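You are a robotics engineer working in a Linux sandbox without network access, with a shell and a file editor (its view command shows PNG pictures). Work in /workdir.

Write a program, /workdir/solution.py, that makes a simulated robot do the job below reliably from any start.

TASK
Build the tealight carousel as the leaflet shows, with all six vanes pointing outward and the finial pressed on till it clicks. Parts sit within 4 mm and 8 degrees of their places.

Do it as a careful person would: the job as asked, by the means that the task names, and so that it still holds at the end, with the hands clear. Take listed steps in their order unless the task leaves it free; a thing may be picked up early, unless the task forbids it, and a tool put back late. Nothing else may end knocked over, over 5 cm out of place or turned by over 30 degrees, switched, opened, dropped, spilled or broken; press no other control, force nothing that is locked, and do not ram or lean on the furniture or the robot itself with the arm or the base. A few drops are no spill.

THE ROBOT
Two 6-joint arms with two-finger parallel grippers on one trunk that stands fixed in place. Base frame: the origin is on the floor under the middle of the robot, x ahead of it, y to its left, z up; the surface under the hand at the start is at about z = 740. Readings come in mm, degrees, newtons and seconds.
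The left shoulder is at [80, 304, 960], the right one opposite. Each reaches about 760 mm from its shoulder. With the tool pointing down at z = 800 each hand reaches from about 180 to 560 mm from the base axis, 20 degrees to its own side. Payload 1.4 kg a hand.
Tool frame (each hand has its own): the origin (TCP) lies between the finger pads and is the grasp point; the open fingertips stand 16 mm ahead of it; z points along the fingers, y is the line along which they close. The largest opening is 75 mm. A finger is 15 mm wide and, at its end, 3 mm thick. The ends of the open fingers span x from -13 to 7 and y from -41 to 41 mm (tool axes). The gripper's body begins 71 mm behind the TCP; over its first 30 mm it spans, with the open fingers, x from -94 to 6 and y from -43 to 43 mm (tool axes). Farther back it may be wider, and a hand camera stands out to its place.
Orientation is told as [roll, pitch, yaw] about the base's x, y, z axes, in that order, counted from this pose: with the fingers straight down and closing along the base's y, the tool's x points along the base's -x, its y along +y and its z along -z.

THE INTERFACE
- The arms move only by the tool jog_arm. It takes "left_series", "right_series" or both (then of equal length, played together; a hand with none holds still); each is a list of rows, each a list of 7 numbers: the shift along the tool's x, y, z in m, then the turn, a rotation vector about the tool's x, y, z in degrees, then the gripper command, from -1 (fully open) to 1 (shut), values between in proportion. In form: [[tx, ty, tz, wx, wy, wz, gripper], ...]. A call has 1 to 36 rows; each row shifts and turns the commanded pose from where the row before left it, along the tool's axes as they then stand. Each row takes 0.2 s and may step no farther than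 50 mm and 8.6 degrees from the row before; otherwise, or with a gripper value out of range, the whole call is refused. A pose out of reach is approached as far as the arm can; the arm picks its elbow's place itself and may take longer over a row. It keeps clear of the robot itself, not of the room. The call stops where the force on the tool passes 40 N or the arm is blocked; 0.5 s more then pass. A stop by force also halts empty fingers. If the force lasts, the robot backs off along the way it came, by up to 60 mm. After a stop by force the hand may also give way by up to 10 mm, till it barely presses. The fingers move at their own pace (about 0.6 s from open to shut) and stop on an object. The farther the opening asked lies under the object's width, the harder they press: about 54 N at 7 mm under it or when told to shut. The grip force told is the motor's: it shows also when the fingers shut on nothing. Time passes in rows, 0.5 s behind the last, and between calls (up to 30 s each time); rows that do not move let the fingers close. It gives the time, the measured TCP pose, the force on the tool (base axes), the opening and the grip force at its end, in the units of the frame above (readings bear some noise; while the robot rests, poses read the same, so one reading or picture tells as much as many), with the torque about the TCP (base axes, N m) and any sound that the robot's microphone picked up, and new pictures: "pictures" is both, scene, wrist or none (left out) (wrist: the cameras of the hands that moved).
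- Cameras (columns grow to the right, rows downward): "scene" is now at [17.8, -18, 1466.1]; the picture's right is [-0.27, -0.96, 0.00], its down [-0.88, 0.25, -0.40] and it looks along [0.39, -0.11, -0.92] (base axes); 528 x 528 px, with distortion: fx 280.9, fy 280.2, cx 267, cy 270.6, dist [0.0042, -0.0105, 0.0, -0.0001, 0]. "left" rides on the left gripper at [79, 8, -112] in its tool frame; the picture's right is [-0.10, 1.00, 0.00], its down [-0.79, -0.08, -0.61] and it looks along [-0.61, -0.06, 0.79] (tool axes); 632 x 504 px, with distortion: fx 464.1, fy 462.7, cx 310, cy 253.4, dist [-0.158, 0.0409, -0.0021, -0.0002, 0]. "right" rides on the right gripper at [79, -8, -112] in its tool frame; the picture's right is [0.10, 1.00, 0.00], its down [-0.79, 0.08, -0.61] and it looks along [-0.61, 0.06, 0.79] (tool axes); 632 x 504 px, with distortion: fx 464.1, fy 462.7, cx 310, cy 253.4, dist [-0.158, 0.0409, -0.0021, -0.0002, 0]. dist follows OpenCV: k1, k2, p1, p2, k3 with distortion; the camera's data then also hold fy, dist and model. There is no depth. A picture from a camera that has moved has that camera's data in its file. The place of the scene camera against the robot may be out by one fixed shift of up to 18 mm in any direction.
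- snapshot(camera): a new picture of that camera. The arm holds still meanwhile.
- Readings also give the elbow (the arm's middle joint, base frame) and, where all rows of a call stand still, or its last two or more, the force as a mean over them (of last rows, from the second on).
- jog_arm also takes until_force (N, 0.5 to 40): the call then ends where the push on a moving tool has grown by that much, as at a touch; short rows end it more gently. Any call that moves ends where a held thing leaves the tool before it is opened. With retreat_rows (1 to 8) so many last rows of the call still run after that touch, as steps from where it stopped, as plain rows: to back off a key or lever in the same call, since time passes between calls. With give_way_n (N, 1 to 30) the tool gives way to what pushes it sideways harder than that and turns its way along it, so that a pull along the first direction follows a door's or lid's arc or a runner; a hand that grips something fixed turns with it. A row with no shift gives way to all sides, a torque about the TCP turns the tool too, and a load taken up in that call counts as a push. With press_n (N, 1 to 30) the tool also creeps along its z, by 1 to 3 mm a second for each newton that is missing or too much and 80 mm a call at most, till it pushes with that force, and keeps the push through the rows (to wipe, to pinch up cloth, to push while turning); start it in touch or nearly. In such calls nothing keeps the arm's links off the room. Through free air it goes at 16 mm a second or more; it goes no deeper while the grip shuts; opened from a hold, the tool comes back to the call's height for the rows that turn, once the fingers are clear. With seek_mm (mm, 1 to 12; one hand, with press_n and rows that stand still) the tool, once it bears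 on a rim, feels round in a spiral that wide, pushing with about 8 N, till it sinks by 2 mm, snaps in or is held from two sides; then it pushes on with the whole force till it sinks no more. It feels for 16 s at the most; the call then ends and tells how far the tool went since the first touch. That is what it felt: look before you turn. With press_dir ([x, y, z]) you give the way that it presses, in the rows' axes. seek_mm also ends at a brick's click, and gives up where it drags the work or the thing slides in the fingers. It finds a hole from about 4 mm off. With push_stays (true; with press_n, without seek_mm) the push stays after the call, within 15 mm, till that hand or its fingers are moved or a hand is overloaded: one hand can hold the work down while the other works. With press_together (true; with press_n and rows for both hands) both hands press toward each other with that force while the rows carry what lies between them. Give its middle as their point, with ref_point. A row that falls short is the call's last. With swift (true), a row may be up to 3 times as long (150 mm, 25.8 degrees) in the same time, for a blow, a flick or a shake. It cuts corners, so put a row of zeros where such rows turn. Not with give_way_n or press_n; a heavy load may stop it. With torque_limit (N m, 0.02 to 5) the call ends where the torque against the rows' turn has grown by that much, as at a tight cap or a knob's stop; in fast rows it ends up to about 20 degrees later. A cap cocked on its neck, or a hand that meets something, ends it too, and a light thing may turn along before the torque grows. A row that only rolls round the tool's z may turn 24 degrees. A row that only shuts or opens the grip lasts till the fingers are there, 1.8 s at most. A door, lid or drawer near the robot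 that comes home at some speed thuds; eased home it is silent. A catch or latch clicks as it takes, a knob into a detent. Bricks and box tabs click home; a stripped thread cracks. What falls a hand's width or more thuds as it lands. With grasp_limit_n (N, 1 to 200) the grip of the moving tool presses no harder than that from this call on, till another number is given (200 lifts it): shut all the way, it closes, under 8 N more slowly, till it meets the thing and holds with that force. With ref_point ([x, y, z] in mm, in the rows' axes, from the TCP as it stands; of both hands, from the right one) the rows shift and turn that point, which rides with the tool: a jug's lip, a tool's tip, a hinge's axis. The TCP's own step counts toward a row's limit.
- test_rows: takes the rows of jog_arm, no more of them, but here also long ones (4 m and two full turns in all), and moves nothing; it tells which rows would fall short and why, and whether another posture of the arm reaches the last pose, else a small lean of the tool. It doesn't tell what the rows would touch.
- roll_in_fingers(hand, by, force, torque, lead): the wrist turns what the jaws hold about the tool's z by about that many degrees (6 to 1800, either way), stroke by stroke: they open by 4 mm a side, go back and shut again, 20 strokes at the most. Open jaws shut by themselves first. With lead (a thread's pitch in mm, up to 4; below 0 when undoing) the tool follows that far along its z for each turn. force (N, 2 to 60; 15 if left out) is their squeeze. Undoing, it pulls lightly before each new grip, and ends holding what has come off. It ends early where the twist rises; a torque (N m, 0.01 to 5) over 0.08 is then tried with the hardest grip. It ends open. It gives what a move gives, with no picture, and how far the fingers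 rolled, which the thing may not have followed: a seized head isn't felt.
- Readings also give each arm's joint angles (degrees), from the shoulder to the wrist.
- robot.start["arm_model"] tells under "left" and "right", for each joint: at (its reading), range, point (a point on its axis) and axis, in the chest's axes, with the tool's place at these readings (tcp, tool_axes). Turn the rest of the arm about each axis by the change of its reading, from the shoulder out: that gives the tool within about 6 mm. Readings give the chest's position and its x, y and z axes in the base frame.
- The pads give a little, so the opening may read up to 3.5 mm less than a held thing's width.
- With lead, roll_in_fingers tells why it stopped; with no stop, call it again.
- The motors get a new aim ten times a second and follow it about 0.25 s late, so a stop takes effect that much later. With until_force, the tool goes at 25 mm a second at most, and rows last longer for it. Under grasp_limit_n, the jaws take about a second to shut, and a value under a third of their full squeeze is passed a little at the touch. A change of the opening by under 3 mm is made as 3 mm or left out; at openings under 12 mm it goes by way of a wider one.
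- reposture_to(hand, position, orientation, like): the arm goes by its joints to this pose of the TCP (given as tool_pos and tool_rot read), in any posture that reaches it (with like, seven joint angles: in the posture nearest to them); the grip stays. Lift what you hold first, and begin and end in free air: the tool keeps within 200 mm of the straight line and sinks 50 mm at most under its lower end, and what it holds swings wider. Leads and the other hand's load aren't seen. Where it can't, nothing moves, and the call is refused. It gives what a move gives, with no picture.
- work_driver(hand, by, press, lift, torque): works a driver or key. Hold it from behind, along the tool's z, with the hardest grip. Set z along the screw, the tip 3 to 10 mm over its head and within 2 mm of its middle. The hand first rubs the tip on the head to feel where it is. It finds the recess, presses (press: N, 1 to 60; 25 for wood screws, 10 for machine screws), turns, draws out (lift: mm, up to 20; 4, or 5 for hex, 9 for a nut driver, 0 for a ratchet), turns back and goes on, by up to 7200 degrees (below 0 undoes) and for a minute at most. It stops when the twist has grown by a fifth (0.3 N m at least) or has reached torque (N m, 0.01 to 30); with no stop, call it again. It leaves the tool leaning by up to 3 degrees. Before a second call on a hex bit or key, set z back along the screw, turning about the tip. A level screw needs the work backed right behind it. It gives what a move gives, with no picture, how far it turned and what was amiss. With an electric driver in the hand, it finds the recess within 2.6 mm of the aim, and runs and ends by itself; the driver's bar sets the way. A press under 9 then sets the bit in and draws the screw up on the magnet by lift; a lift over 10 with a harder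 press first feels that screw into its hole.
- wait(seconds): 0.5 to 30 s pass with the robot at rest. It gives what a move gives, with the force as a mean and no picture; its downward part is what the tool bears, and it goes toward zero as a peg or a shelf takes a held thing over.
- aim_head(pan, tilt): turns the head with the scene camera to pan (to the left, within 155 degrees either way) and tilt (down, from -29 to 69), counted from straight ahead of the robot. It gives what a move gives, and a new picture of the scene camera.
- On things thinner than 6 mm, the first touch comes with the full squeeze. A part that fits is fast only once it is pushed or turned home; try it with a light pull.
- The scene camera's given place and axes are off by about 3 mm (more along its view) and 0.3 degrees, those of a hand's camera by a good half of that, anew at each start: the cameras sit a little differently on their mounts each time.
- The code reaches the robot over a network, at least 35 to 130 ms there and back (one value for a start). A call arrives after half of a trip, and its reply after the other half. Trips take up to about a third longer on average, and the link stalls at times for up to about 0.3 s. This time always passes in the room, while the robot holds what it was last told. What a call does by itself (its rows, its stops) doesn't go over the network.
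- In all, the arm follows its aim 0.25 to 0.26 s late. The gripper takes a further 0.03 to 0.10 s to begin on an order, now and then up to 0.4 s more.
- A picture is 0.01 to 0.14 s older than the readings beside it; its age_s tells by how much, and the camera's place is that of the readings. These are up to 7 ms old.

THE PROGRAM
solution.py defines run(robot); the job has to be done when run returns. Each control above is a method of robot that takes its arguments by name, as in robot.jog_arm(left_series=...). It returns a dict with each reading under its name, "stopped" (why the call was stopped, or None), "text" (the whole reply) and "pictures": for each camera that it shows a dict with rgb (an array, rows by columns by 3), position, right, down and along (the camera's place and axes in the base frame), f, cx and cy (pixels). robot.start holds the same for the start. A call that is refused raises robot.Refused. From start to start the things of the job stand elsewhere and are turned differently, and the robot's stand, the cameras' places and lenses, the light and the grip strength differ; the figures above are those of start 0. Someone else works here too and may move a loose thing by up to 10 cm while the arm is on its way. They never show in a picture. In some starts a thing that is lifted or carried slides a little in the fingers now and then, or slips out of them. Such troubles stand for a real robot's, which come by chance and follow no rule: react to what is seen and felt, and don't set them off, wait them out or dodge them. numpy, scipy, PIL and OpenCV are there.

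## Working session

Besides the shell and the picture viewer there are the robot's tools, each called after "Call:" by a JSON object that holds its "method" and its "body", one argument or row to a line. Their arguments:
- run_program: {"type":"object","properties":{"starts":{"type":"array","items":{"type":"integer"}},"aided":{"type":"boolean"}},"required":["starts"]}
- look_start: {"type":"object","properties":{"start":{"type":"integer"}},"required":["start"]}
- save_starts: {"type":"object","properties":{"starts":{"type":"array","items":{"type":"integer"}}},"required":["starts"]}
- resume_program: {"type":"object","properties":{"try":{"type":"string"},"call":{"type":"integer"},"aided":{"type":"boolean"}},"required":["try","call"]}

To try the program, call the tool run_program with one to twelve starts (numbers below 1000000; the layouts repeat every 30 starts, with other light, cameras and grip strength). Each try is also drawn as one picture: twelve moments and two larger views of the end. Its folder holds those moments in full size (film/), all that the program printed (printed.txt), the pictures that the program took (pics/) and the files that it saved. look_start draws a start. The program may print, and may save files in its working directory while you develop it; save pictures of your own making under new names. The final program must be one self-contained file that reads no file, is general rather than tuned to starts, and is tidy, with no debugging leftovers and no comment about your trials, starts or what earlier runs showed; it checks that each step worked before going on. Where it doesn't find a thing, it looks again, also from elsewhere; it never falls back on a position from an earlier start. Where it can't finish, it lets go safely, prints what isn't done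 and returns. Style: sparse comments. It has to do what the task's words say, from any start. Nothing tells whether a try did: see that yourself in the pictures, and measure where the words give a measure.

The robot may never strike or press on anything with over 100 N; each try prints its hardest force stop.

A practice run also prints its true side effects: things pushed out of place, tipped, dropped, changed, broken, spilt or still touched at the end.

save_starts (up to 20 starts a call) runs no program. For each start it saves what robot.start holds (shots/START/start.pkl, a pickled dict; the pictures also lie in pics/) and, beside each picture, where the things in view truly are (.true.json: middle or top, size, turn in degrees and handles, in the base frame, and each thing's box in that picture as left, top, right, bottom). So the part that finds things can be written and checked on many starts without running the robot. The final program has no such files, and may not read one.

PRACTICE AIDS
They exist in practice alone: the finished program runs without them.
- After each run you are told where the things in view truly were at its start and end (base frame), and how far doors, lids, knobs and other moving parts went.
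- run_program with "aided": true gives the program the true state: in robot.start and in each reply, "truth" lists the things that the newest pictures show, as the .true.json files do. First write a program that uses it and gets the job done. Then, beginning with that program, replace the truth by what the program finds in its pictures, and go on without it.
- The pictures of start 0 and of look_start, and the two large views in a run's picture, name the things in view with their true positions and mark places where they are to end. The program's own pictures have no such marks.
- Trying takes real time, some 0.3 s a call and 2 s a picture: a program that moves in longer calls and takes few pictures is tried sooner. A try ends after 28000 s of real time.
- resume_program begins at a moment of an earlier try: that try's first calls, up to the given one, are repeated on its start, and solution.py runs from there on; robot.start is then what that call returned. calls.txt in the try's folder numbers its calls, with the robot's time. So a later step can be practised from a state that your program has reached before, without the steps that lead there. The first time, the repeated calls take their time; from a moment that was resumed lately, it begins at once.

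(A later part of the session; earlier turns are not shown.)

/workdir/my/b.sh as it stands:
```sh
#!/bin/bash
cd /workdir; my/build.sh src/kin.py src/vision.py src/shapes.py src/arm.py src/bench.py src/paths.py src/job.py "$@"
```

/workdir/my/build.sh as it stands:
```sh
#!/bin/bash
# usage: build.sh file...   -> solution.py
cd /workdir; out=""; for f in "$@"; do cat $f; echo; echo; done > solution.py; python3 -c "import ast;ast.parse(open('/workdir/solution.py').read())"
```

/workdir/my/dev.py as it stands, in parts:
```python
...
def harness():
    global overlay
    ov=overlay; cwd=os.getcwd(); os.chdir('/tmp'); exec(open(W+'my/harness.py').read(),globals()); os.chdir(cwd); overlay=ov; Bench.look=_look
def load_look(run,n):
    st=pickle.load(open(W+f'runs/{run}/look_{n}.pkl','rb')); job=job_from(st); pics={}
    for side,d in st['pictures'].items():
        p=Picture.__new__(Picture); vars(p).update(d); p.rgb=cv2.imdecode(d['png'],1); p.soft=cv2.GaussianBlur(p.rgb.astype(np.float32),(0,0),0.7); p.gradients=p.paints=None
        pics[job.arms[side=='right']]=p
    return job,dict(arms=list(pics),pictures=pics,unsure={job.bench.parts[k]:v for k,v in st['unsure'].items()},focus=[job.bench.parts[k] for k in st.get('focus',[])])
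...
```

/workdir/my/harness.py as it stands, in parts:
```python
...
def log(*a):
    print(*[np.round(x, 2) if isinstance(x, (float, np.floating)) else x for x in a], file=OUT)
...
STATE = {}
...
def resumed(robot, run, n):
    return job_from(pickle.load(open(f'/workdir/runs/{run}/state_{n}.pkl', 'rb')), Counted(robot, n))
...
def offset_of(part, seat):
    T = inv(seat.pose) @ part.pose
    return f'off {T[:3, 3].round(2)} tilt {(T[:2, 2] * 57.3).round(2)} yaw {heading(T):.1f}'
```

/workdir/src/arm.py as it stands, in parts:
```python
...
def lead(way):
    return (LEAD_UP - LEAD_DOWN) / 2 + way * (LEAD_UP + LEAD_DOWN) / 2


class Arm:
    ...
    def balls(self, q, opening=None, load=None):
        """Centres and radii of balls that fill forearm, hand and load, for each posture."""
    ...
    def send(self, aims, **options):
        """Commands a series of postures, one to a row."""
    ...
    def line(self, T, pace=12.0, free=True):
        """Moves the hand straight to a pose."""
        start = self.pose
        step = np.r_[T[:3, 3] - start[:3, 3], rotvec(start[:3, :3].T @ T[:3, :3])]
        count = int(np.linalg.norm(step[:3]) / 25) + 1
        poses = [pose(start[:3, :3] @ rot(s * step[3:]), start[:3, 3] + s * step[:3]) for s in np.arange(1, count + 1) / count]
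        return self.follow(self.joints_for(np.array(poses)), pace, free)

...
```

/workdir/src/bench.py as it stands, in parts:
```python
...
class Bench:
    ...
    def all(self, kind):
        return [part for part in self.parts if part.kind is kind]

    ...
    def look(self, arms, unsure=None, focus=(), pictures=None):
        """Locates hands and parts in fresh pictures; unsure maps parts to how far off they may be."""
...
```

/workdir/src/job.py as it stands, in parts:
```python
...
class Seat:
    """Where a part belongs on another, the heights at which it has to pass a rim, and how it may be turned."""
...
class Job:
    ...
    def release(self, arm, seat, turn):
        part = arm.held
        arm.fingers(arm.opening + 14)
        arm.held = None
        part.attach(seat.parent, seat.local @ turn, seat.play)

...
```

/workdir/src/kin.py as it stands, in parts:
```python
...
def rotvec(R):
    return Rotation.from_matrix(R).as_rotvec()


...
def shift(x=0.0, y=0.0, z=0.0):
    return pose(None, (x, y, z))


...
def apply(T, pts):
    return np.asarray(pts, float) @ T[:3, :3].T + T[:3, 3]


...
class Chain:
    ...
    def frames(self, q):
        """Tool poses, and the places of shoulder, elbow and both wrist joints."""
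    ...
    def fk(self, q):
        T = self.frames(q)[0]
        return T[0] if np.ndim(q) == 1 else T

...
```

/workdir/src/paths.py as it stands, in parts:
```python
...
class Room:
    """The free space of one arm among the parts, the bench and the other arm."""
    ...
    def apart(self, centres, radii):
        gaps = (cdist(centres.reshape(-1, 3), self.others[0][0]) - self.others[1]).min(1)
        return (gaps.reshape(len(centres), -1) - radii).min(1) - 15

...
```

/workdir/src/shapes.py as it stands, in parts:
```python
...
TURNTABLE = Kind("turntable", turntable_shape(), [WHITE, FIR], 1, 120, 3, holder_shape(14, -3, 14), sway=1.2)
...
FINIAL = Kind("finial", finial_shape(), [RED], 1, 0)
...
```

```bash
cd /workdir && cat src/job.py my/harness.py my/exp11.py
```

```text
class Trouble(Exception):
    pass


class Grip:
    """How a kind of part is held: which point of the fingers meets it at what height, and from which sides."""

    def __init__(self, depth, height, width, leans, best, force=200, lift=30, hover=(70, 0), spare=26,
                 turns=range(0, 360, 10), offsets=(0,), sways=(0,)):
        self.width, self.force, self.lift, self.hover, self.opening = width, force, lift, hover, min(width + spare, 60)
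        self.poses, self.costs = [], []
        for turn, lean, offset, sway in itertools.product(turns, leans, offsets, sways):
            pinch = shift(0, offset, height(lean) if callable(height) else height) @ pose(ry(sway))
            self.poses.append(pinch @ pointing(turn, lean) @ shift(0.3 * (10 - depth), 0, -depth))
            self.costs.append(0.4 * abs(lean - best) + 0.5 * abs(sway))
        self.poses, self.costs = np.array(self.poses), np.array(self.costs)

    def before(self, grasp, share=1.0):
        return shift(z=share * self.hover[1]) @ grasp @ shift(z=-share * self.hover[0])


def below(top):
    """The lowest grip on a long part that leaves its top clear of the gripper's body."""
    return lambda lean: top + 8 - 64 / math.cos(math.radians(lean))


GRIPS = {
    TEALIGHT: Grip(12, 13.8, 38, range(0, 45, 5), 10, force=25),
    TURNTABLE: Grip(2, below(PIN_TOP), 8.8, range(10, 55, 5), 15, lift=40),
    POST: Grip(2, 126, 14, range(10, 50, 5), 15, lift=40),
    BEAM: Grip(10, 6, 26, range(-20, 45, 10), 10, hover=(20, 45), spare=18, turns=(-90, 90), offsets=(-30, 30), sways=range(-30, 31, 5)),
    HUB: Grip(7, 30, 22, range(0, 45, 5), 15),
    VANE: Grip(8, 12, 13, range(0, 45, 5), 15, lift=40, hover=(15, 45), turns=(0,)),
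    FINIAL: Grip(7, 15, 19, range(10, 50, 5), 15),
}


class Seat:
    """Where a part belongs on another, the heights at which it has to pass a rim, and how it may be turned."""

    def __init__(self, kind, parent, local, gates, turns=range(0, 360, 10), play=(0.2, 0.2, 0.3, 0.5, 0.5, 1)):
        self.kind, self.parent, self.local, self.gates, self.play = kind, parent, local, gates, play
        self.depth = gates[0]
        self.turns = np.array([spin(turn) for turn in turns])

    @property
    def pose(self):
        return self.local if self.parent is None else self.parent.pose @ self.local

    def offset(self, part):
        return (inv(self.pose) @ part.pose)[:3, 3]


class Job:
    def __init__(self, robot):
        self.robot = robot
        self.arms = [Arm(robot, side) for side in ("left", "right")]
        self.arms[0].partner, self.arms[1].partner = self.arms[::-1]
        self.bench = Bench(self.arms)

    def travel(self, arm, goal):
        path = Room(self.bench, arm).route(goal)
        if path is None:
            self.park(arm.partner)
            path = Room(self.bench, arm).route(goal)
        if path is None or not arm.follow(path):
            raise Trouble(f"the {arm.side} arm found no way")

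    def park(self, arm):
        swing = 25 if arm.side == "left" else -25
        goal = arm.chain.ik(pointing(swing, 10, np.r_[(arm.chain.foot + rz(swing) @ [230, 0, 0])[:2], self.bench.height + 300]))
        if np.abs(goal - arm.q).max() > 3:
            path = Room(self.bench, arm).route(goal)
            if path is None or not arm.follow(path):
                raise Trouble(f"the {arm.side} arm found no way back")

    def make_way(self, arm, poses):
        """Parks the other arm if it is near to these poses of the hand."""
        if Room(self.bench, arm).apart(*arm.balls(arm.joints_for(poses), WIDE_OPEN, arm.load())).min() < 15:
            self.park(arm.partner)

    def ease(self, arm, poses):
        """The cost of each series of hand poses for the arm's joints; infinite where one is out of reach."""
        q = arm.joints_for(poses).reshape(*poses.shape[:-2], 6)
        margin = arm.chain.margin(q).min(0)
        return np.where(margin > 4, np.maximum(20 - margin, 0) + 0.12 * (np.abs(q[0, ..., 5]) + np.abs(q[0, ..., 4] - 90)), np.inf)

    def clear(self, room, poses, opening):
        q = room.arm.joints_for(poses)
        return room.clearance(np.vstack([q, (q[0] + q[1:]) / 2]), opening).min()

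    def placings(self, seat, grasps):
        """For each turn in the seat and each grasp: the hand's pose when seated, hovering and drawn back."""
        seated = (seat.pose @ seat.turns)[:, None] @ grasps
        return np.array([seated, shift(z=seat.depth + 24) @ seated, seated @ shift(z=-40)])

    def choose_grasp(self, part, seat, at=None):
        """The cost, arm and grasp that suit both the part's place and its seat best, or None."""
        grip, options = GRIPS[part.kind], []
        grasps = (part.pose if at is None else at) @ grip.poses
        picks = np.array([grasps, shift(z=grip.lift) @ grasps, grip.before(grasps)])
        for arm in self.arms:
            costs = self.ease(arm, picks) + grip.costs
            usable = np.nonzero(np.isfinite(costs))[0]
            if len(usable):
                places = self.placings(seat, grip.poses[usable])
                totals = self.ease(arm, places) + costs[usable]
                room = Room(self.bench, arm, [part], alone=True)
                options += [(totals[t, k], room, usable[k], places[:, t, k]) for t, k in zip(*np.nonzero(np.isfinite(totals)))]
        best, gaps, tried = None, {}, 0
        for cost, room, k, places in sorted(options, key=lambda option: option[0]):
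            if tried > 250 or (best and best[0] < cost):
                break
            if (room, k) not in gaps:
                gaps[room, k] = self.clear(room, picks[:, k], grip.opening)
            if gaps[room, k] > 0:
                tried += 1
                gap = min(gaps[room, k], self.clear(room, places, grip.width + 12))
                if gap > 0 and (best is None or cost + 2 * max(6 - gap, 0) < best[0]):
                    best = cost + 2 * max(6 - gap, 0), room.arm, grip.poses[k]
        return best

    def choose_turn(self, arm, seat):
        places = self.placings(seat, inv(arm.held.local)[None])[:, :, 0]
        costs, room = self.ease(arm, places), Room(self.bench, arm, alone=True)
        for k in np.nonzero(np.isfinite(costs))[0]:
            costs[k] += 3 * max(8 - self.clear(room, places[:, k], arm.opening + 12), 0)
        if not np.isfinite(costs.min()):
            raise Trouble("its seat is out of reach")
        return seat.turns[np.argmin(costs)]

    def pick(self, arm, part, grasp):
        grip, bench = GRIPS[part.kind], self.bench
        arm.fingers(grip.opening)
        self.make_way(arm, np.array([part.pose @ grasp, shift(z=grip.lift) @ part.pose @ grasp]))
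        self.travel(arm, arm.joints_for(grip.before(part.pose @ grasp)))
        bench.look([arm], focus=[part])
        arm.line(grip.before(part.pose @ grasp, 0.4))
        bench.look([arm], focus=[part])
        arm.reach(part.pose @ grasp, grip.before(part.pose @ grasp, 0.35), 1.6)
        bench.look([arm], focus=[part])
        local = inv(arm.pose) @ part.pose
        arm.fingers(0, grasp_limit_n=grip.force)
        if part.holder:
            bench.fixtures.append((part.pose, part.holder))
            part.holder = None
        local[1, 3] -= apply(local, grasp[:3, 3])[1]
        arm.held = part
        part.attach(arm, local, (0.5, 0.15, 0.5, 0.3, 0.7, 0.4))
        arm.line(shift(z=grip.lift) @ arm.pose, pace=6)
        bench.look([arm], {part: (1.5, 0.4, 1.5, 1.5, 3, 2)})

    def watch(self, arm, points):
        """Brings the other hand's camera to where it sees the points from the side."""
        other = arm.partner
        goal = Room(self.bench, other).viewpoint(points, (arm.pose @ arm.mount)[:3, 3])
        if goal is None:
            return [arm]
        if other.opening < WIDE_OPEN - 3:
            other.fingers(WIDE_OPEN)
        if np.abs(goal - other.q).max() > 3:
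            self.travel(other, goal)
        return [arm, other]

    def hand_at(self, arm, seat, turn, height, trim=(0, 0, 0)):
        return seat.pose @ shift(*trim) @ shift(z=height) @ turn @ inv(arm.held.local)

    def hover(self, arm, seat):
        part = arm.held
        turn = self.choose_turn(arm, seat)
        self.make_way(arm, np.array([self.hand_at(arm, seat, turn, height) for height in (0, seat.depth + 24)]))
        self.travel(arm, arm.joints_for(self.hand_at(arm, seat, turn, seat.depth + 26)))
        ring = np.array([rz(a) @ [14, 0, z] for a in range(0, 360, 45) for z in (seat.depth + 2, seat.depth + 12)])
        eyes = self.watch(arm, apply(seat.pose, ring))
        self.bench.look(eyes, focus=self.under(seat))
        return turn, eyes

    def under(self, seat):
        return [] if seat.parent is None else [seat.parent]

    def enter(self, arm, seat, turn, eyes, gate):
        """Taps the part lightly on a rim, correcting by sight, until it slips past."""
        part, trim, first = arm.held, np.zeros(3), gate == seat.depth
        hand = lambda height: self.hand_at(arm, seat, turn, gate + height, trim)
        if first:
            arm.reach(hand(6), hand(23), 1.3, part.local[:3, 3], 3)
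        else:
            self.sink(arm, seat, turn, gate + 8)
        self.bench.look(eyes, focus=self.under(seat))
        for attempt in range(8):
            arm.approach(hand(-4), hand(14), part.local[:3, 3], 1.0 if first else 0.3)
            arm.note('tap', seat.offset(part) - [0, 0, gate], arm.force)
            self.bench.look(eyes, focus=self.under(seat))
            offset = seat.offset(part)
            arm.note('seen', offset_of(part, seat))
            if offset[2] < gate - 1.8:
                return True
            trim[:2] -= np.clip(0.5 * offset[:2], -1, 1)
        return False

    def sink(self, arm, seat, turn, until=0):
        part = arm.held
        for _ in range(14):
            before = seat.offset(part)[2]
            arm.line(self.hand_at(arm, seat, turn, max(before - 8, until - 1.5)), pace=3, free=False)
            now = seat.offset(part)
            arm.note('sink', now, arm.force)
            if now[2] < until + 1 or now[2] > before - 1:
                break

    def release(self, arm, seat, turn):
        part = arm.held
        arm.fingers(arm.opening + 14)
        arm.held = None
        part.attach(seat.parent, seat.local @ turn, seat.play)

    def turn_hub(self, arm, hub, vane, by):
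        """Swings the hub round with the open fingers on both sides of a vane."""
        grip, bench = GRIPS[VANE], self.bench
        axis = hub.parent.pose @ shift(z=SHOULDER)
        forks = shift(z=3) @ vane.pose @ grip.poses
        sweeps = np.array([axis @ spin(angle) @ inv(axis) @ forks for angle in np.linspace(0, by, 7)])
        costs = self.ease(arm, np.concatenate([sweeps, shift(z=30) @ sweeps])) + grip.costs
        if not np.isfinite(costs.min()):
            raise Trouble("the hub can't be turned from here")
        sweep = sweeps[:, np.argmin(costs)]
        arm.fingers(23)
        self.travel(arm, arm.joints_for(shift(z=28) @ sweep[0]))
        arm.line(sweep[0], pace=4)
        arm.follow(arm.joints_for(sweep[1:]), pace=8, free=False)
        hub.local = hub.rest = hub.rest @ spin(by)
        arm.line(shift(z=30) @ arm.pose, pace=6)
        bench.look(self.arms, {hub: (0.3, 0.3, 0.3, 0.5, 0.5, 10), hub.parent: (0.2, 0.2, 0.2, 0.4, 0.4, 25)})
import pickle, os, time, sys
np.set_printoptions(precision=2, suppress=True, linewidth=200)
cv2.setNumThreads(1)
OUT = open('out.txt', 'w', buffering=1)
def log(*a):
    print(*[np.round(x, 2) if isinstance(x, (float, np.floating)) else x for x in a], file=OUT)
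class Counted:
    def __init__(self, robot, n=0):
        self._r, self.n, self.start, self.truth, self.t = robot, n, robot.start, None, 0
        self.Refused = robot.Refused
    def __getattr__(self, name):
        f = getattr(self._r, name)
        def call(**k):
            r = f(**k); self.n += 1
            if r.get('stopped'): log('  STOPPED', self.n, r['stopped'])
            if name != 'snapshot':
                self.t = r.get('time', self.t)
                extra = [l for l in r['text'].split('\n') if not l.startswith(('time:', 'left_', 'right_', 'chest ', 'head pan')) and l.strip() and 'joints allow' not in l]
                if extra: log('  text', self.n, ' | '.join(extra)[:400])
            return r
        return call
def deg6(t): return t * [1, 1, 1, 57.3, 57.3, 57.3]
def overlay(fit, view):
    pic = view[0]; im = cv2.resize(pic.rgb[:, :, ::-1], None, fx=1.5, fy=1.5, interpolation=cv2.INTER_CUBIC)
    for n in fit.shapes:
        p = fit.samples(view, n)
        if not len(p): continue
        uv, nr, _ = fit.imaged(view, n, p); off, w = pic.find_edges(uv, nr, p[:, 6:], 1.5)
        for (u, v), o, ww in zip(uv, off, w):
            cv2.circle(im, (int(((u + 0.5) * 1.5 - 0.5) * 16), int(((v + 0.5) * 1.5 - 0.5) * 16)), 8, (0, 255, 0) if abs(o) < 0.8 and ww > 0.25 else (255, 0, 255), -1, cv2.LINE_AA, 4)
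    return im[::-1, ::-1]
STATE = {}
def state_of(job):
    b = job.bench; names = {k: i for i, k in enumerate(KINDS)}
    ref = lambda p: None if p is None else p.side if isinstance(p, Arm) else b.parts.index(p)
    arms = [{**{k: v for k, v in vars(a).items() if k not in ('robot', 'chain', 'held', 'reply', 'partner')}, 'chain': vars(a.chain), 'held': ref(a.held)} for a in job.arms]
    parts = [{**{k: v for k, v in vars(p).items() if k not in ('shape',)}, 'kind': names[p.kind], 'holder': p.holder is not None, 'parent': ref(p.parent)} for p in b.parts]
    fixtures = [(T, [i for i, k in enumerate(KINDS) if k.holder is s][0]) for T, s in b.fixtures]
    return dict(arms=arms, parts=parts, fixtures=fixtures, bench={k: v for k, v in vars(b).items() if k not in ('arms', 'parts', 'fixtures')}, n=getattr(job.robot, 'n', 0))
def job_from(st, robot=None):
    job = Job.__new__(Job); job.robot = robot; job.arms = []
    for d in st['arms']:
        a = Arm.__new__(Arm); vars(a).update(d); a.chain = Chain.__new__(Chain); vars(a.chain).update(d['chain']); a.robot = robot; job.arms.append(a)
    job.arms[0].partner, job.arms[1].partner = job.arms[::-1]
    b = job.bench = Bench(job.arms); vars(b).update(st['bench'])
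    b.fixtures = [(T, KINDS[i].holder) for T, i in st['fixtures']]
    b.parts = [Part.__new__(Part) for _ in st['parts']]
    deref = lambda r: None if r is None else job.arms[r == 'right'] if isinstance(r, str) else b.parts[r]
    for p, d in zip(b.parts, st['parts']):
        vars(p).update(d); p.kind = KINDS[d['kind']]; p.shape = p.kind.shape; p.holder = p.kind.holder if d['holder'] else None; p.parent = deref(d['parent'])
    for a in job.arms: a.held = deref(a.held)
    return job
def checkpoint(job, tag=''):
    pickle.dump(state_of(job), open(f'state_{job.robot.n}.pkl', 'wb')); log('CHECKPOINT', job.robot.n, tag)
def resumed(robot, run, n):
    return job_from(pickle.load(open(f'/workdir/runs/{run}/state_{n}.pkl', 'rb')), Counted(robot, n))
_look = Bench.look
def traced_look(self, arms, unsure=None, focus=(), pictures=None, **k):
    job = STATE['job']; t0 = time.process_time()
    pictures = pictures or {arm: arm.picture() for arm in arms}
    before = {a: a.pose for a in arms}; held = {a.held: a.held.local for a in self.arms if a.held}
    st = state_of(job); st['unsure'] = {self.parts.index(p): v for p, v in (unsure or {}).items()}
    st['focus'] = [self.parts.index(p) for p in focus]
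    st['pictures'] = {a.side: {**{k: v for k, v in vars(p).items() if k not in ('soft', 'gradients', 'paints', 'rgb')}, 'png': cv2.imencode('.png', p.rgb)[1]} for a, p in pictures.items()}
    n = job.robot.n
    if STATE.get('keep', True): pickle.dump(st, open(f'look_{n}.pkl', 'wb'))
    fit = _look(self, arms, unsure, focus, pictures, **k)
    text = ''
    for i, (_, a, _) in enumerate(fit.views):
        h, c = np.sum([(0, 0)] + [s for (j, p), s in fit.scores.items() if j == i and not p.held], axis=0)
        d = deg6(twist(inv(before[a]) @ a.pose)); text += f' {a.side[0]} {h}/{c} d={np.linalg.norm(d[:3]):.1f}mm,{np.linalg.norm(d[3:]):.1f}°'
    for p, l in held.items(): text += f' held {fit.match(p)[0]:.2f}/{fit.match(p)[1]} {deg6(twist(l @ inv(p.local))).round(1)}'
    bad = [f'{p.kind.name}{self.parts.index(p)}:{fit.match(p)[0]:.2f}/{fit.match(p)[1]}' for p in self.parts if fit.match(p)[1] > 25 and fit.match(p)[0] < 0.6]
    log(f'  look {n}{text}', *bad, f'{time.process_time() - t0:.1f}s')
    return fit
Bench.look = traced_look
Arm.note = lambda self, *a: log('   ', *a)
def truth_map(job, truth):
    t = [t for t in truth if t['name'] == 'carousel base'][0]
    M = pose(rz(wrap(t['yaw'] + 90, 180)), t['centre'][:2] + [749]); b = job.bench; b.height = 749.0
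    L = [(BASE, 0, 0, 0)] + [(TEALIGHT, x, y, 0) for x in (-140, -68) for y in (165, 237)] + [(POST, -135, y, 0) for y in (310, 370)]
    L += [(TURNTABLE, 20, 330, 0), (HUB, 50, 195, 40), (FINIAL, 120, 270, 0), (BEAM, 125, -260, 0)] + [(VANE, x, y, 0) for x in (-150, -25) for y in (-180, -260, -340)]
    b.parts = [Part(k, M @ shift(x, y) @ spin(a) @ k.standing) for k, x, y, a in L]; b.measure_area()
def aided_start(robot):
    job = STATE['job'] = Job(Counted(robot))
    s = int(os.getcwd().split('start')[-1]) % 30
    import json, glob
    truth_map(job, [t for f in glob.glob(f'/workdir/shots/{s}/pics/*.true.json') for t in json.load(open(f))['things']])
    for a, y in zip(job.arms, (-35, 0)):
        a.follow([a.joints_for(pointing(y, 0, np.r_[(a.chain.foot + rz(y) @ [235, 0, 0])[:2], 1010]))]); job.bench.look([a])
    return job
def offset_of(part, seat):
    T = inv(seat.pose) @ part.pose
    return f'off {T[:3, 3].round(2)} tilt {(T[:2, 2] * 57.3).round(2)} yaw {heading(T):.1f}'
def put(job, part, seat, release=True):
    b = job.bench
    _, arm, grasp = job.choose_grasp(part, seat); log('GRASP', part.kind.name, arm.side, tilt(grasp @ pose(DOWN)), heading(part.pose @ grasp @ pose(DOWN)))
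    job.pick(arm, part, grasp); log('opening', arm.opening); checkpoint(job, 'picked')
    turn, eyes = job.hover(arm, seat); log(offset_of(part, seat), len(eyes))
    for gate in seat.gates:
        if not job.enter(arm, seat, turn, eyes, gate): raise Trouble('no entry')
    job.sink(arm, seat, turn); b.look(eyes); log(offset_of(part, seat))
    if not release: checkpoint(job, 'sunk'); return arm
    job.release(arm, seat, turn); arm.line(arm.pose @ shift(z=-40), pace=8); b.look(eyes, {part: (1, 1, 2, 2, 2, 3)}); log('END', offset_of(part, seat))
    checkpoint(job, 'done')
    return arm
def run(robot):
    job = aided_start(robot); b = job.bench; base, tt, hub = [b.all(k)[0] for k in (BASE, TURNTABLE, HUB)]
    put(job, tt, Seat(TURNTABLE, base, shift(z=8), [14], (0, 120, 240), (0.2, 0.2, 0.2, 0.4, 0.4, 3)))
    for p, y in zip(b.all(POST), (-80, 80)): put(job, p, Seat(POST, base, shift(0, y, 8), [14]))
    put(job, b.all(BEAM)[0], Seat(BEAM, base, shift(z=162), [84, 39, 14], (0, 180)))
    put(job, hub, Seat(HUB, tt, shift(z=SHOULDER), [45], range(30, 390, 60), (0.2, 0.2, 0.2, 0.5, 0.5, 3)))
    for k, v in enumerate(b.all(VANE)[:2]):
        a = 60 * round((heading(base.pose) + 30 - heading(hub.pose)) / 60)
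        arm = put(job, v, Seat(VANE, hub, spin(a) @ shift(SOCKET_RADIUS, 0, SOCKET_TOP), [14], (0,), (0.3, 0.3, 0.3, 1, 2, 1.5)))
        job.turn_hub(arm, hub, v, -60); log('HUB', heading(hub.pose), heading(tt.pose)); checkpoint(job, 'turned')
    put(job, b.all(FINIAL)[0], Seat(FINIAL, tt, shift(z=229), [9]), False)
```

```bash
cd /workdir && ls runs | tail -8; ls runs/014_start1 | head -30; head -c 3000 runs/014_start1/out.txt; echo; grep CHECKPOINT runs/014_start2/out.txt; tail -30 runs/014_start2/out.txt; cat my/dev.py my/show.py my/test_find.py
```

```text
009_start1
010_start1
011_start0
012_start0
012_start1
013_start0
014_start1
014_start2
calls.txt
film
film.png
look_100.pkl
look_104.pkl
look_106.pkl
look_109.pkl
look_112.pkl
look_116.pkl
look_119.pkl
look_122.pkl
look_128.pkl
look_131.pkl
look_135.pkl
look_138.pkl
look_14.pkl
look_141.pkl
look_144.pkl
look_147.pkl
look_150.pkl
look_153.pkl
look_157.pkl
look_161.pkl
look_165.pkl
look_167.pkl
look_17.pkl
look_170.pkl
look_173.pkl
look_177.pkl
look_181.pkl
  look 2 l 991/1210 d=8.1mm,5.2° vane11:0.34/62 1.0s
  look 4 r 1713/1926 d=1.9mm,3.5° vane15:0.40/111 1.3s
GRASP turntable right 45.0 28.91
  text 6 right hand out of reach, approached as far as the arm can: row 22 (row 22: the arm would meet the other arm; short by 7.0 mm and 1.0 degrees)
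  look 7 r 215/236 d=3.4mm,0.5° 0.2s
  text 8 right hand out of reach, approached as far as the arm can: row 1 (row 1: the arm would meet the other arm; short by 5.0 mm and 1.0 degrees)
  look 9 r 217/234 d=0.1mm,0.0° 0.1s
  text 10 right hand out of reach, approached as far as the arm can: row 4 (row 4: the arm would meet the other arm; short by 8.0 mm and 0.0 degrees)
    reach [ 39.49  29.97 -47.61]
  text 11 right hand out of reach, approached as far as the arm can: row 3 (row 3: the arm would meet the other arm; short by 4.0 mm and 0.0 degrees)
    reach [ 36.81  30.57 -48.81]
  text 12 right hand out of reach, approached as far as the arm can: row 1 (row 1: the arm would meet the other arm; short by 4.0 mm and 0.0 degrees)
    reach [ 36.82  30.47 -48.91]
  text 13 right hand out of reach, approached as far as the arm can: row 1 (row 1: the arm would meet the other arm; short by 4.0 mm and 0.0 degrees)
    reach [ 36.82  30.37 -48.91]
  look 14 r 216/229 d=0.1mm,0.1° 0.1s
  text 16 right hand out of reach, approached as far as the arm can: row 9 (row 9: the arm would meet the other arm; short by 17.0 mm and 2.0 degrees)
  look 17 r 0/0 d=0.0mm,0.0° held 0.83/143 [ 0.7 -0.5 -0.7  5.8  1.6  5.9] 0.1s
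opening 0.0
CHECKPOINT 17 picked
  look 21 r 166/176 d=5.3mm,0.5° l 779/980 d=4.1mm,3.9° held 0.13/593 [ 0. -0. -0.  0.  0.  0.] turntable7:0.13/593 1.4s
off [-7.16  1.46 51.83] tilt [-1.38 -0.43] yaw -0.7 2
    reach [ 2.62 -0.58  2.48]
    reach [-0.57 -0.56 -1.47]
    reach [ 1.07  0.65 -0.08]
  look 26 r 413/433 d=1.0mm,0.3° l 827/992 d=0.3mm,0.0° held 0.14/625 [ 0. -0. -0.  0.  0.  0.] turntable7:0.14/625 0.9s
    tap [ 0.64  0.21 -4.09] [ 0.3 -0.7 -0.9]
  look 29 r 468/493 d=0.2mm,0.1° l 827/1000 d=0.1mm,0.1° held 0.15/618 [ 0. -0. -0.  0.  0.  0.] turntable7:0.15/618 0.9s
    seen off [0.53 0.1  9.77] tilt [-0.1  -0.14] yaw -0.0
    sink [1.83 0.3  3.3 ] [1.6 0.  0.2]
    sink [ 1.06  0.21 -1.15] [ 1.1 -0.1 -0.5]
  look 33 r 533/563 d=1.1mm,0.1° l 909/1125 d=0.3mm,0.1° held 0.06/669 [ 0. -0. -0.  0.  0.  0.] turntable7:0.06/669 0.9s
off [ 2.    0.84 -1.95] tilt [-0.2  -0.26] yaw -0.0
  look 37 r 387/557 d=0.9mm,0.4° l 945/1641 d=0.2mm,0.0° turntable7:0.08/675 0.8s
END off [0. 0. 0.] tilt [-0. -0.] yaw 0.0
CHECKPOINT 37 done
GRASP post right 20.0 58.94
  look 41 r 325/373 d=4.4mm,0.4° 0.2s
  look 43 r 330/380 d=0.5mm,0.1° 0.1s
    reach [ 1.88  0.45 -0.81]
    reach [0.86 1.26 1.69]
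    reach [-0.81 -2.15 -0.84]
    reach [ 0.07  0.46 -0.23]
  look 48 r 370/422 d=0.6mm,0.1° 0.2s
  look 51 r 121/127 d=0.4mm,0.2° held 0.88/194 [-0.2 -0.   0.1 -0.   0.   0.1] 0.1s
opening 14.1
CHECKPOINT 51 picked
  look 55 r 668/1192 d=5.6mm,0.9° l 116
CHECKPOINT 17 picked
CHECKPOINT 36 done
CHECKPOINT 48 picked
CHECKPOINT 71 done
CHECKPOINT 83 picked
CHECKPOINT 102 done
CHECKPOINT 116 picked
CHECKPOINT 150 done
CHECKPOINT 163 picked
CHECKPOINT 186 done
CHECKPOINT 197 picked
CHECKPOINT 216 done
CHECKPOINT 224 turned
CHECKPOINT 234 picked
CHECKPOINT 253 done
CHECKPOINT 261 turned
CHECKPOINT 273 picked
CHECKPOINT 291 sunk
END off [ 0.17 -0.27 -0.1 ] tilt [2.58 0.88] yaw -0.1
CHECKPOINT 253 done
  look 261 l 861/1036 d=0.2mm,0.1° r 861/1071 d=3.8mm,2.0° vane12:0.51/237 0.7s
HUB -90.98 -0.39
CHECKPOINT 261 turned
GRASP finial right 40.0 40.0
  look 265 r 70/71 d=2.9mm,0.6° 0.1s
  look 267 r 76/79 d=1.3mm,0.2° 0.1s
    reach [-1.51 -1.2  -3.08]
    reach [ 0.03 -1.58 -0.19]
  look 270 r 86/90 d=0.8mm,0.2° 0.1s
  look 273 r 0/0 d=0.0mm,0.0° held 0.92/52 [ 0.2  0.1  0.3  0.2  0.3 -0.6] 0.1s
opening 18.7
CHECKPOINT 273 picked
  look 277 r 514/665 d=6.7mm,1.1° l 827/952 d=0.8mm,0.6° held 0.86/76 [ 0.2 -0.  -0.5 -0.   0.2  0. ] 0.9s
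off [ 4.04  7.45 41.96] tilt [-2.13 -0.36] yaw -29.6 2
    reach [2.22 2.07 4.39]
    reach [0.96 0.65 0.49]
  look 281 r 1029/1203 d=1.0mm,0.2° l 790/918 d=0.3mm,0.1° held 0.74/73 [ 0.1 -0.  -0.3 -0.   0.1  0. ] 0.5s
    tap [5.08 0.69 1.07] [2.6 1.8 3.1]
  look 284 r 1050/1216 d=0.8mm,0.2° l 812/958 d=0.3mm,0.1° held 0.70/71 [ 0.1  0.  -0.2 -0.   0.   0. ] 0.5s
    seen off [ 2.82  1.13 10.19] tilt [-1.9 -0.3] yaw -29.8
    tap [-1.72 -0.37 -4.64] [-0.2 -0.9 -2.5]
  look 287 r 1161/1337 d=0.8mm,0.2° l 774/902 d=0.4mm,0.1° held 0.73/74 [-0.  -0.  -0.3  0.  -0.   0. ] 0.6s
    seen off [ 0.01 -0.63  4.02] tilt [ 0.69 -0.  ] yaw -29.9
    sink [ 0.44 -0.06  1.82] [ 0.1 -0.5 -0.6]
    sink [ 0.81 -0.37  1.32] [0.2 0.2 0. ]
  look 291 r 1181/1339 d=0.3mm,0.1° l 781/911 d=0.1mm,0.1° held 0.69/72 [ 0.1 -0.  -0.1 -0.  -0.1  0. ] 0.6s
off [ 0.42 -0.16  1.41] tilt [-0.35 -0.2 ] yaw -30.0
CHECKPOINT 291 sunk
import sys,pickle,json,glob,os,time
W='/workdir/'
for f in ['kin','vision','shapes','arm','bench','paths','job']:
    if os.path.exists(W+f'src/{f}.py'): exec(open(W+f'src/{f}.py').read())
np.set_printoptions(precision=2,suppress=True,linewidth=200)
def loadpic(path):
    d=json.load(open(path[:-4]+'.json')); d['rgb']=cv2.imread(path)[:,:,::-1].copy(); return Picture(d)
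def overlay(fit,view,scale=2,crop=None,flip=False,gain=1.0,names=None):
    pic=view[0]
    im=np.clip(pic.rgb[:,:,::-1].astype(float)*gain,0,255).astype(np.uint8)
    if crop is None: crop=(0,0,pic.width,pic.height)
    x0,y0,x1,y1=[int(c) for c in crop]; x0=max(x0,0); y0=max(y0,0)
    im=cv2.resize(im[y0:y1,x0:x1],None,fx=scale,fy=scale,interpolation=cv2.INTER_CUBIC)
    for n in (fit.shapes if names is None else names):
        p=fit.samples(view,n)
        if not len(p): continue
        uv,nr,_=fit.imaged(view,n,p); off,w=pic.find_edges(uv,nr,p[:,6:],1.5)
        for (u,v),o,ww in zip(uv,off,w):
            col=(0,255,0) if abs(o)<0.8 and ww>0.25 else (255,0,255)
            cv2.circle(im,(int(((u-x0+0.5)*scale-0.5)*16),int(((v-y0+0.5)*scale-0.5)*16)),12 if scale>1.5 else 6,col,-1,cv2.LINE_AA,4)
    return im[::-1,::-1].copy() if flip else im
def tile(ims,cols):
    h=max(i.shape[0] for i in ims); w=max(i.shape[1] for i in ims)
    S=np.zeros((h*((len(ims)+cols-1)//cols),w*cols,3),np.uint8)
    for k,i in enumerate(ims): S[k//cols*h:k//cols*h+i.shape[0],k%cols*w:k%cols*w+i.shape[1]]=i
    return S
def crop(path,box,scale,gain=1,flip=True):
    im=cv2.imread(path)[box[1]:box[3],box[0]:box[2]]
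    im=np.clip(255*(im/255.)**(1/gain),0,255).astype(np.uint8)
    im=cv2.resize(im,None,fx=scale,fy=scale,interpolation=cv2.INTER_CUBIC)
    return im[::-1,::-1].copy() if flip else im
def fit_dims(make,dims,fits,name_pred,keys=None,rounds=4,reach=2.5,verbose=True):
    """joint fit of shape dimensions; fits: list of Fit; bodies whose name passes name_pred use make(dims)"""
    dims=dict(dims); keys=keys or list(dims)
    for rnd in range(rounds):
        base=make(dims); vars_=[make({**dims,k:dims[k]+0.02}) for k in keys]
        HH=np.eye(len(keys))*0.05; gg=np.zeros(len(keys))
        for f in fits:
            for n in f.shapes:
                if name_pred(n): f.shapes[n]=base
            f.solve((reach,reach))
            idx=f.indexed(); m=6*len(idx); H=np.zeros((m+len(keys),)*2); g=np.zeros(m+len(keys))
            for v in f.views:
                for n in f.shapes:
                    mk=f.samples(v,n); pts,tans=mk[:,:3],mk[:,3:6]
                    if len(pts)<4: continue
                    uv,nr,_=f.imaged(v,n,mk); off,w=v[0].find_edges(uv,nr,mk[:,6:],reach)
                    miss,J=f.edge_rows(v,n,mk,uv+off[:,None]*nr,nr,idx)
                    D=np.zeros((len(pts),len(keys)))
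                    if name_pred(n):
                        eye=apply(inv(f.poses[n]),f.camera(v)[:3,3])
                        from scipy.spatial import cKDTree
                        for j,s in enumerate(vars_):
                            E_=s.edges(eye); P,T_=E_[:,:3],E_[:,3:6]
                            _,i=cKDTree(np.c_[P,3*T_]).query(np.c_[pts,3*tans])
                            dd=P[i]-pts; tu=tans/np.linalg.norm(tans,axis=1)[:,None]; dd-=tu*(dd*tu).sum(1)[:,None]
                            dd[np.linalg.norm(dd,axis=1)>0.05]=0
                            D[:,j]=((f.imaged(v,n,np.c_[pts+dd,tans])[0]-uv)*nr).sum(1)/0.02
                    J=np.c_[J,D]; w=w/(1+(miss/(0.35*reach))**2)**2
                    H+=J.T@(J*w[:,None]); g+=J.T@(miss*w)
            for t in f.ties:
                miss,J=f.tie_rows(t,idx); H[:m,:m]+=J.T@J; g[:m]+=J.T@miss
            A=np.linalg.inv(H[:m,:m]); B=H[m:,:m]
            HH+=H[m:,m:]-B@A@B.T; gg+=g[m:]-B@A@g[:m]
        d=np.linalg.solve(HH,gg); sd=np.sqrt(np.diag(np.linalg.inv(HH)))
        for k,x in zip(keys,d): dims[k]+=float(np.clip(x,-1,1))
    if verbose: print(' '.join(f'{k}={dims[k]:.2f}({s:.2f})' for k,s in zip(keys,sd)))
    return dims
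_logs={}
def getlog(run):
    if run not in _logs: _logs[run]=pickle.load(open(W+f'runs/{run}/log.pkl','rb'))
    return _logs[run]
def logged(run,k):
    L=getlog(run); e=L[k]; r=e[-1]; side=e[1]
    pic=Picture(r['pictures'][side]); T=read_pose(r,side); return pic,T,inv(T)@pic.read,r[side+'_opening']
def rectify(pic,cam,T,xs,zs,res=8):
    """view of the vertical plane through the axis of T, facing the camera"""
    eye=apply(inv(T),cam[:3,3]); u=unit([-eye[1],eye[0],0])
    X,Z=np.meshgrid(np.arange(xs[0],xs[1],1/res),np.arange(zs[1],zs[0],-1/res))
    P=X[...,None]*u+Z[...,None]*np.array([0,0,1.]); uv,_=pic.project(apply(inv(cam)@T,P))
    im=cv2.remap(pic.rgb[:,:,::-1].copy(),uv[...,0].astype(np.float32),uv[...,1].astype(np.float32),cv2.INTER_CUBIC)
    for z in range(int(np.ceil(zs[0]/10))*10,int(zs[1]),10):
        y=int((zs[1]-z)*res); cv2.line(im,(0,y),(14,y),(255,255,0),1); cv2.putText(im,str(z),(14,y+4),0,0.4,(255,255,0),1)
    for x in range(int(np.ceil(xs[0]/5))*5,int(xs[1]),5):
        c=int((x-xs[0])*res); cv2.line(im,(c,0),(c,10 if x else 25),(255,255,0),1)
    return im
def harness():
    global overlay
    ov=overlay; cwd=os.getcwd(); os.chdir('/tmp'); exec(open(W+'my/harness.py').read(),globals()); os.chdir(cwd); overlay=ov; Bench.look=_look
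def load_look(run,n):
    st=pickle.load(open(W+f'runs/{run}/look_{n}.pkl','rb')); job=job_from(st); pics={}
    for side,d in st['pictures'].items():
        p=Picture.__new__(Picture); vars(p).update(d); p.rgb=cv2.imdecode(d['png'],1); p.soft=cv2.GaussianBlur(p.rgb.astype(np.float32),(0,0),0.7); p.gradients=p.paints=None
        pics[job.arms[side=='right']]=p
    return job,dict(arms=list(pics),pictures=pics,unsure={job.bench.parts[k]:v for k,v in st['unsure'].items()},focus=[job.bench.parts[k] for k in st.get('focus',[])])
def around(fit,view,pt,half):
    uv=view[0].project(apply(inv(fit.camera(view)),np.array([pt])))[0][0]; return (uv[0]-half,uv[1]-half,uv[0]+half,uv[1]+half)
exec(open('/workdir/my/dev.py').read()); harness()
run=sys.argv[1]; ims=[]
for n in sys.argv[2:]:
    job,k=load_look(run,int(n)); fit=job.bench.look(**k)
    ims+=[overlay(fit,v,1,flip=True) for v in fit.views]
cv2.imwrite(W+'my/a.png',tile(ims,min(3,len(ims))))
exec(open('/workdir/my/colours.py').read().split("if __name__")[0])
class R: pass
names=dict(base=BASE,tl=TEALIGHT,tt=TURNTABLE,post=POST,beam=BEAM,hub=HUB,vane=VANE,fin=FINIAL)
verbose=len(sys.argv)>1
for s in [int(a) for a in sys.argv[1:]] or (30,31,34,35,39,42,43,49,50,52,54,58):
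    r=R(); r.start=pickle.load(open(W+f'shots/{s%30}/start.pkl','rb')); t0=time.time()
    arms={k:Arm(r,k) for k in ('left','right')}; b=Bench(list(arms.values())); L=getlog(f'007_start{s}'); tr=truth(s)
    notes=[]
    def note(p,*a):
        e=min((np.linalg.norm(T[:2,3]-p.pose[:2,3]) for n,T in tr if names[n] is p.kind))
        if verbose or (e<25)!=bool(a[-1]): notes.append(f'   {p.kind.name} err {e:.0f} '+' '.join(f'{x:.2f}' for x in a))
    b.note=note
    for k in (1,0,2,3,4):
        side,read,mount,o,d=L[k]; a=arms[side]; a.read,a.mount,a.opening=read,mount,o; a.q=a.chain.ik(read); pic=Picture(d)
        b.look([a],pictures={a:pic}); b.discover(a,pic)
    G=tr[0][1]@inv(b.all(BASE)[0].pose) if b.all(BASE) else np.eye(4)
    if abs(heading(G))>90: G=tr[0][1]@spin(180)@inv(b.all(BASE)[0].pose)
    errs=[min((np.linalg.norm(T[:3,3]-(G@p.pose)[:3,3]) for n,T in tr if names[n] is p.kind)) for p in b.parts]
    print(s,f'{time.time()-t0:.0f}s h={b.height:.1f}','missing',[k.name for k in KINDS if len(b.all(k))<k.count],'max err',np.max(errs+[0]).round(1)); print('\n'.join(notes))
```

View /workdir/start0/pics/000_scene.png

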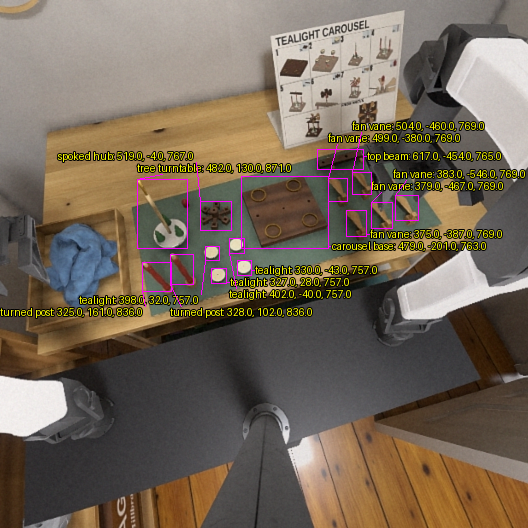

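```bash
cd /workdir && cat > my/exp12.py <<'EOF'
def jac(arm, point):
    q = arm.q; T = arm.chain.fk(q); Ts = arm.chain.fk(q + 0.01 * np.eye(6))
    return np.array([np.r_[(apply(t, point) - apply(T, point)) / 1000, rotvec(t[:3, :3] @ T[:3, :3].T)] for t in Ts]).T / math.radians(0.01)
def run(robot):
    job = STATE['job'] = resumed(robot, '014_start2', 291); b = job.bench
    arm = job.arms[1]; fin = arm.held; tt = b.all(TURNTABLE)[0]; seat = Seat(FINIAL, tt, shift(z=229), [9])
    K = np.array([80, 80, 80, 10, 10, 10.]); q0 = arm.q.copy()
    for F in (2, 4, 6, 9, 12, 16, 20, 25, 30):
        J = jac(arm, fin.local[:3, 3])
        aim = q0 + lead(0) + np.degrees(J[:3].T @ [0, 0, -F] / K)
        arm.send(list(np.linspace(arm.aim, aim, 4)[1:]) + [aim] * 2)
        W = np.r_[arm.force, arm.reply['right_ft_torque']]
        tau = -jac(arm, np.zeros(3)).T @ W
        log(F, 'dq', arm.q - q0, 'ahead', arm.aim - arm.q, 'tau', tau, 'K', tau / np.radians(arm.aim - arm.q - lead(0)), 'W', W, offset_of(fin, seat))
        if 'click' in arm.reply['text']: break
    b.look(job.arms); log(offset_of(fin, seat))
    arm.send(list(np.linspace(arm.aim, arm.q + lead(0), 4)[1:])); log(offset_of(fin, seat), arm.force)
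    b.look(job.arms); log(offset_of(fin, seat))
    job.release(arm, seat, np.eye(4)); arm.line(arm.pose @ shift(z=-40), pace=8); b.look(job.arms, {fin: (1, 1, 2, 2, 2, 3)}); log('END', offset_of(fin, seat))
EOF
my/b.sh my/harness.py my/exp12.py; cat > /tmp/t.py <<'EOF'
exec(open('/workdir/my/dev.py').read()); harness()
for n in (7,9,14,17):
    job,k=load_look('014_start1',n); l,r=job.arms
    print(n, r.q, l.q, Room(job.bench,r).apart(*r.balls(r.q)), r.read[:3,3], l.read[:3,3])
    a,ra=r.balls(r.q); b,rb=l.balls(l.q); D=cdist(a[0],b[0])-ra[:,None]-rb; i,j=np.unravel_index(D.argmin(),D.shape); print(i,j,D.min(),a[0,i],b[0,j],ra[i],rb[j])
    print(r.chain.frames(r.q)[1], l.chain.frames(l.q)[1])
EOF
python3 /tmp/t.py
```

```text
7 [ 47.28  35.02  71.85  31.77 100.49  17.18] [-34.96   1.12  96.01  82.07  90.4    0.04] [20.75] [446.1  92.5 954.6] [ 251.9  164.5 1012. ]
6 80 35.74982816970601 [ 380.32   47.05 1106.9 ] [ 297.14   91.56 1098.16] 46.0 13.0
[[[  73.47 -285.21  959.8 ]
  [ 176.2  -173.97 1176.04]
  [ 347.12   11.1  1162.41]
  [ 380.32   47.05 1106.9 ]]] [[[  76.33  288.62  959.8 ]
  [  80.56  285.66 1223.76]
  [ 285.88  142.12 1252.89]
  [ 286.71  141.55 1178.87]]]
9 [ 47.28  35.04  71.81  31.58 100.52  17.2 ] [-34.96   1.12  96.04  82.05  90.4    0.04] [20.81] [446.7  93.1 955.1] [ 251.9  164.5 1011.9]
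6 80 35.814645536752735 [ 380.49   47.29 1107.11] [ 297.14   91.56 1098.06] 46.0 13.0
[[[  73.47 -285.2   959.8 ]
  [ 176.25 -173.9  1175.98]
  [ 347.15   11.19 1162.44]
  [ 380.49   47.29 1107.11]]] [[[  76.33  288.62  959.8 ]
  [  80.55  285.67 1223.76]
  [ 285.88  142.12 1252.79]
  [ 286.71  141.55 1178.77]]]
14 [ 47.31  35.49  71.66  31.03 101.47  17.35] [-34.96   1.21  95.96  82.13  90.4    0.04] [20.71] [450.   93.3 953.4] [ 251.9  164.5 1011.9]
6 80 35.706721418207536 [ 381.55   48.85 1104.82] [ 297.26   91.47 1097.93] 46.0 13.0
[[[  73.46 -285.2   959.8 ]
  [ 177.32 -172.58 1174.78]
  [ 348.07   12.55 1159.93]
  [ 381.55   48.85 1104.82]]] [[[  76.33  288.62  959.8 ]
  [  80.88  285.43 1223.75]
  [ 286.23  141.88 1252.72]
  [ 286.94  141.38 1178.7 ]]]
17 [ 47.44  35.32  68.31  35.06 101.39  17.36] [-34.96   1.21  95.96  82.13  90.4    0.04] [21.91] [447.6  92.8 968.1] [ 251.9  164.5 1011.9]
6 80 36.91039621378157 [ 380.33   49.05 1120.25] [ 297.26   91.47 1097.93] 46.0 13.0
[[[  73.43 -285.17  959.8 ]
  [ 176.63 -172.78 1175.22]
  [ 347.26   13.04 1175.81]
  [ 380.33   49.05 1120.25]]] [[[  76.33  288.62  959.8 ]
  [  80.88  285.43 1223.75]
  [ 286.23  141.88 1252.72]
  [ 286.94  141.38 1178.7 ]]]
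```

Call:
{"method": "resume_program", "body": {
  "try": "014_start2",
  "call": 291,
  "aided": true
}}

```text
start 2: the program ran to its end; ended at 692 s after 18 calls; force stops 0; side effects: none; picture: runs/015_start2/film.png
truly, at the start (base frame, mm): carousel base middle [460.0, -205.0, 763.0], turned -90.0 degrees; tree turntable middle [480.0, 125.0, 871.0], turned -90.0 degrees; tealight middle [320.0, -40.0, 757.0], turned -90.0 degrees; tealight middle [320.0, 32.0, 757.0], turned -90.0 degrees; tealight middle [392.0, -40.0, 757.0], turned -90.0 degrees; tealight middle [392.0, 32.0, 757.0], turned -90.0 degrees; turned post middle [325.0, 105.0, 836.0], turned -90.0 degrees; turned post middle [325.0, 165.0, 836.0], turned -90.0 degrees; top beam middle [585.0, -465.0, 765.0], turned -90.0 degrees; spoked hub middle [510.0, -10.0, 767.0], turned -80.0 degrees; fan vane middle [347.0, -385.0, 769.0], turned 0.0 degrees; fan vane middle [347.0, -465.0, 769.0], turned 0.0 degrees; fan vane middle [347.0, -545.0, 769.0], turned 0.0 degrees; fan vane middle [472.0, -385.0, 769.0], turned 0.0 degrees; fan vane middle [472.0, -465.0, 769.0], turned 0.0 degrees; fan vane middle [472.0, -545.0, 769.0], turned 0.0 degrees
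truly, at the end (base frame, mm): carousel base middle [460.0, -205.0, 763.0], turned -90.0 degrees; tree turntable middle [460.0, -205.0, 876.0], turned -92.0 degrees; tealight middle [320.0, -40.0, 757.0], turned -90.0 degrees; tealight middle [320.0, 32.0, 757.0], turned -90.0 degrees; tealight middle [392.0, -40.0, 757.0], turned -90.0 degrees; tealight middle [392.0, 32.0, 757.0], turned -90.0 degrees; turned post middle [460.0, -285.0, 841.0], turned -150.0 degrees; turned post middle [460.0, -125.0, 841.0], turned -130.0 degrees; top beam middle [460.0, -205.0, 917.0], turned -90.0 degrees; spoked hub middle [460.0, -205.0, 967.0], turned 150.0 degrees; fan vane middle [459.0, -278.0, 966.0], turned -90.0 degrees; fan vane middle [522.0, -242.0, 966.0], turned -30.0 degrees; fan vane middle [347.0, -545.0, 769.0], turned 0.0 degrees; fan vane middle [472.0, -385.0, 769.0], turned 0.0 degrees; fan vane middle [472.0, -465.0, 769.0], turned 0.0 degrees; fan vane middle [472.0, -545.0, 769.0], turned 0.0 degrees
```

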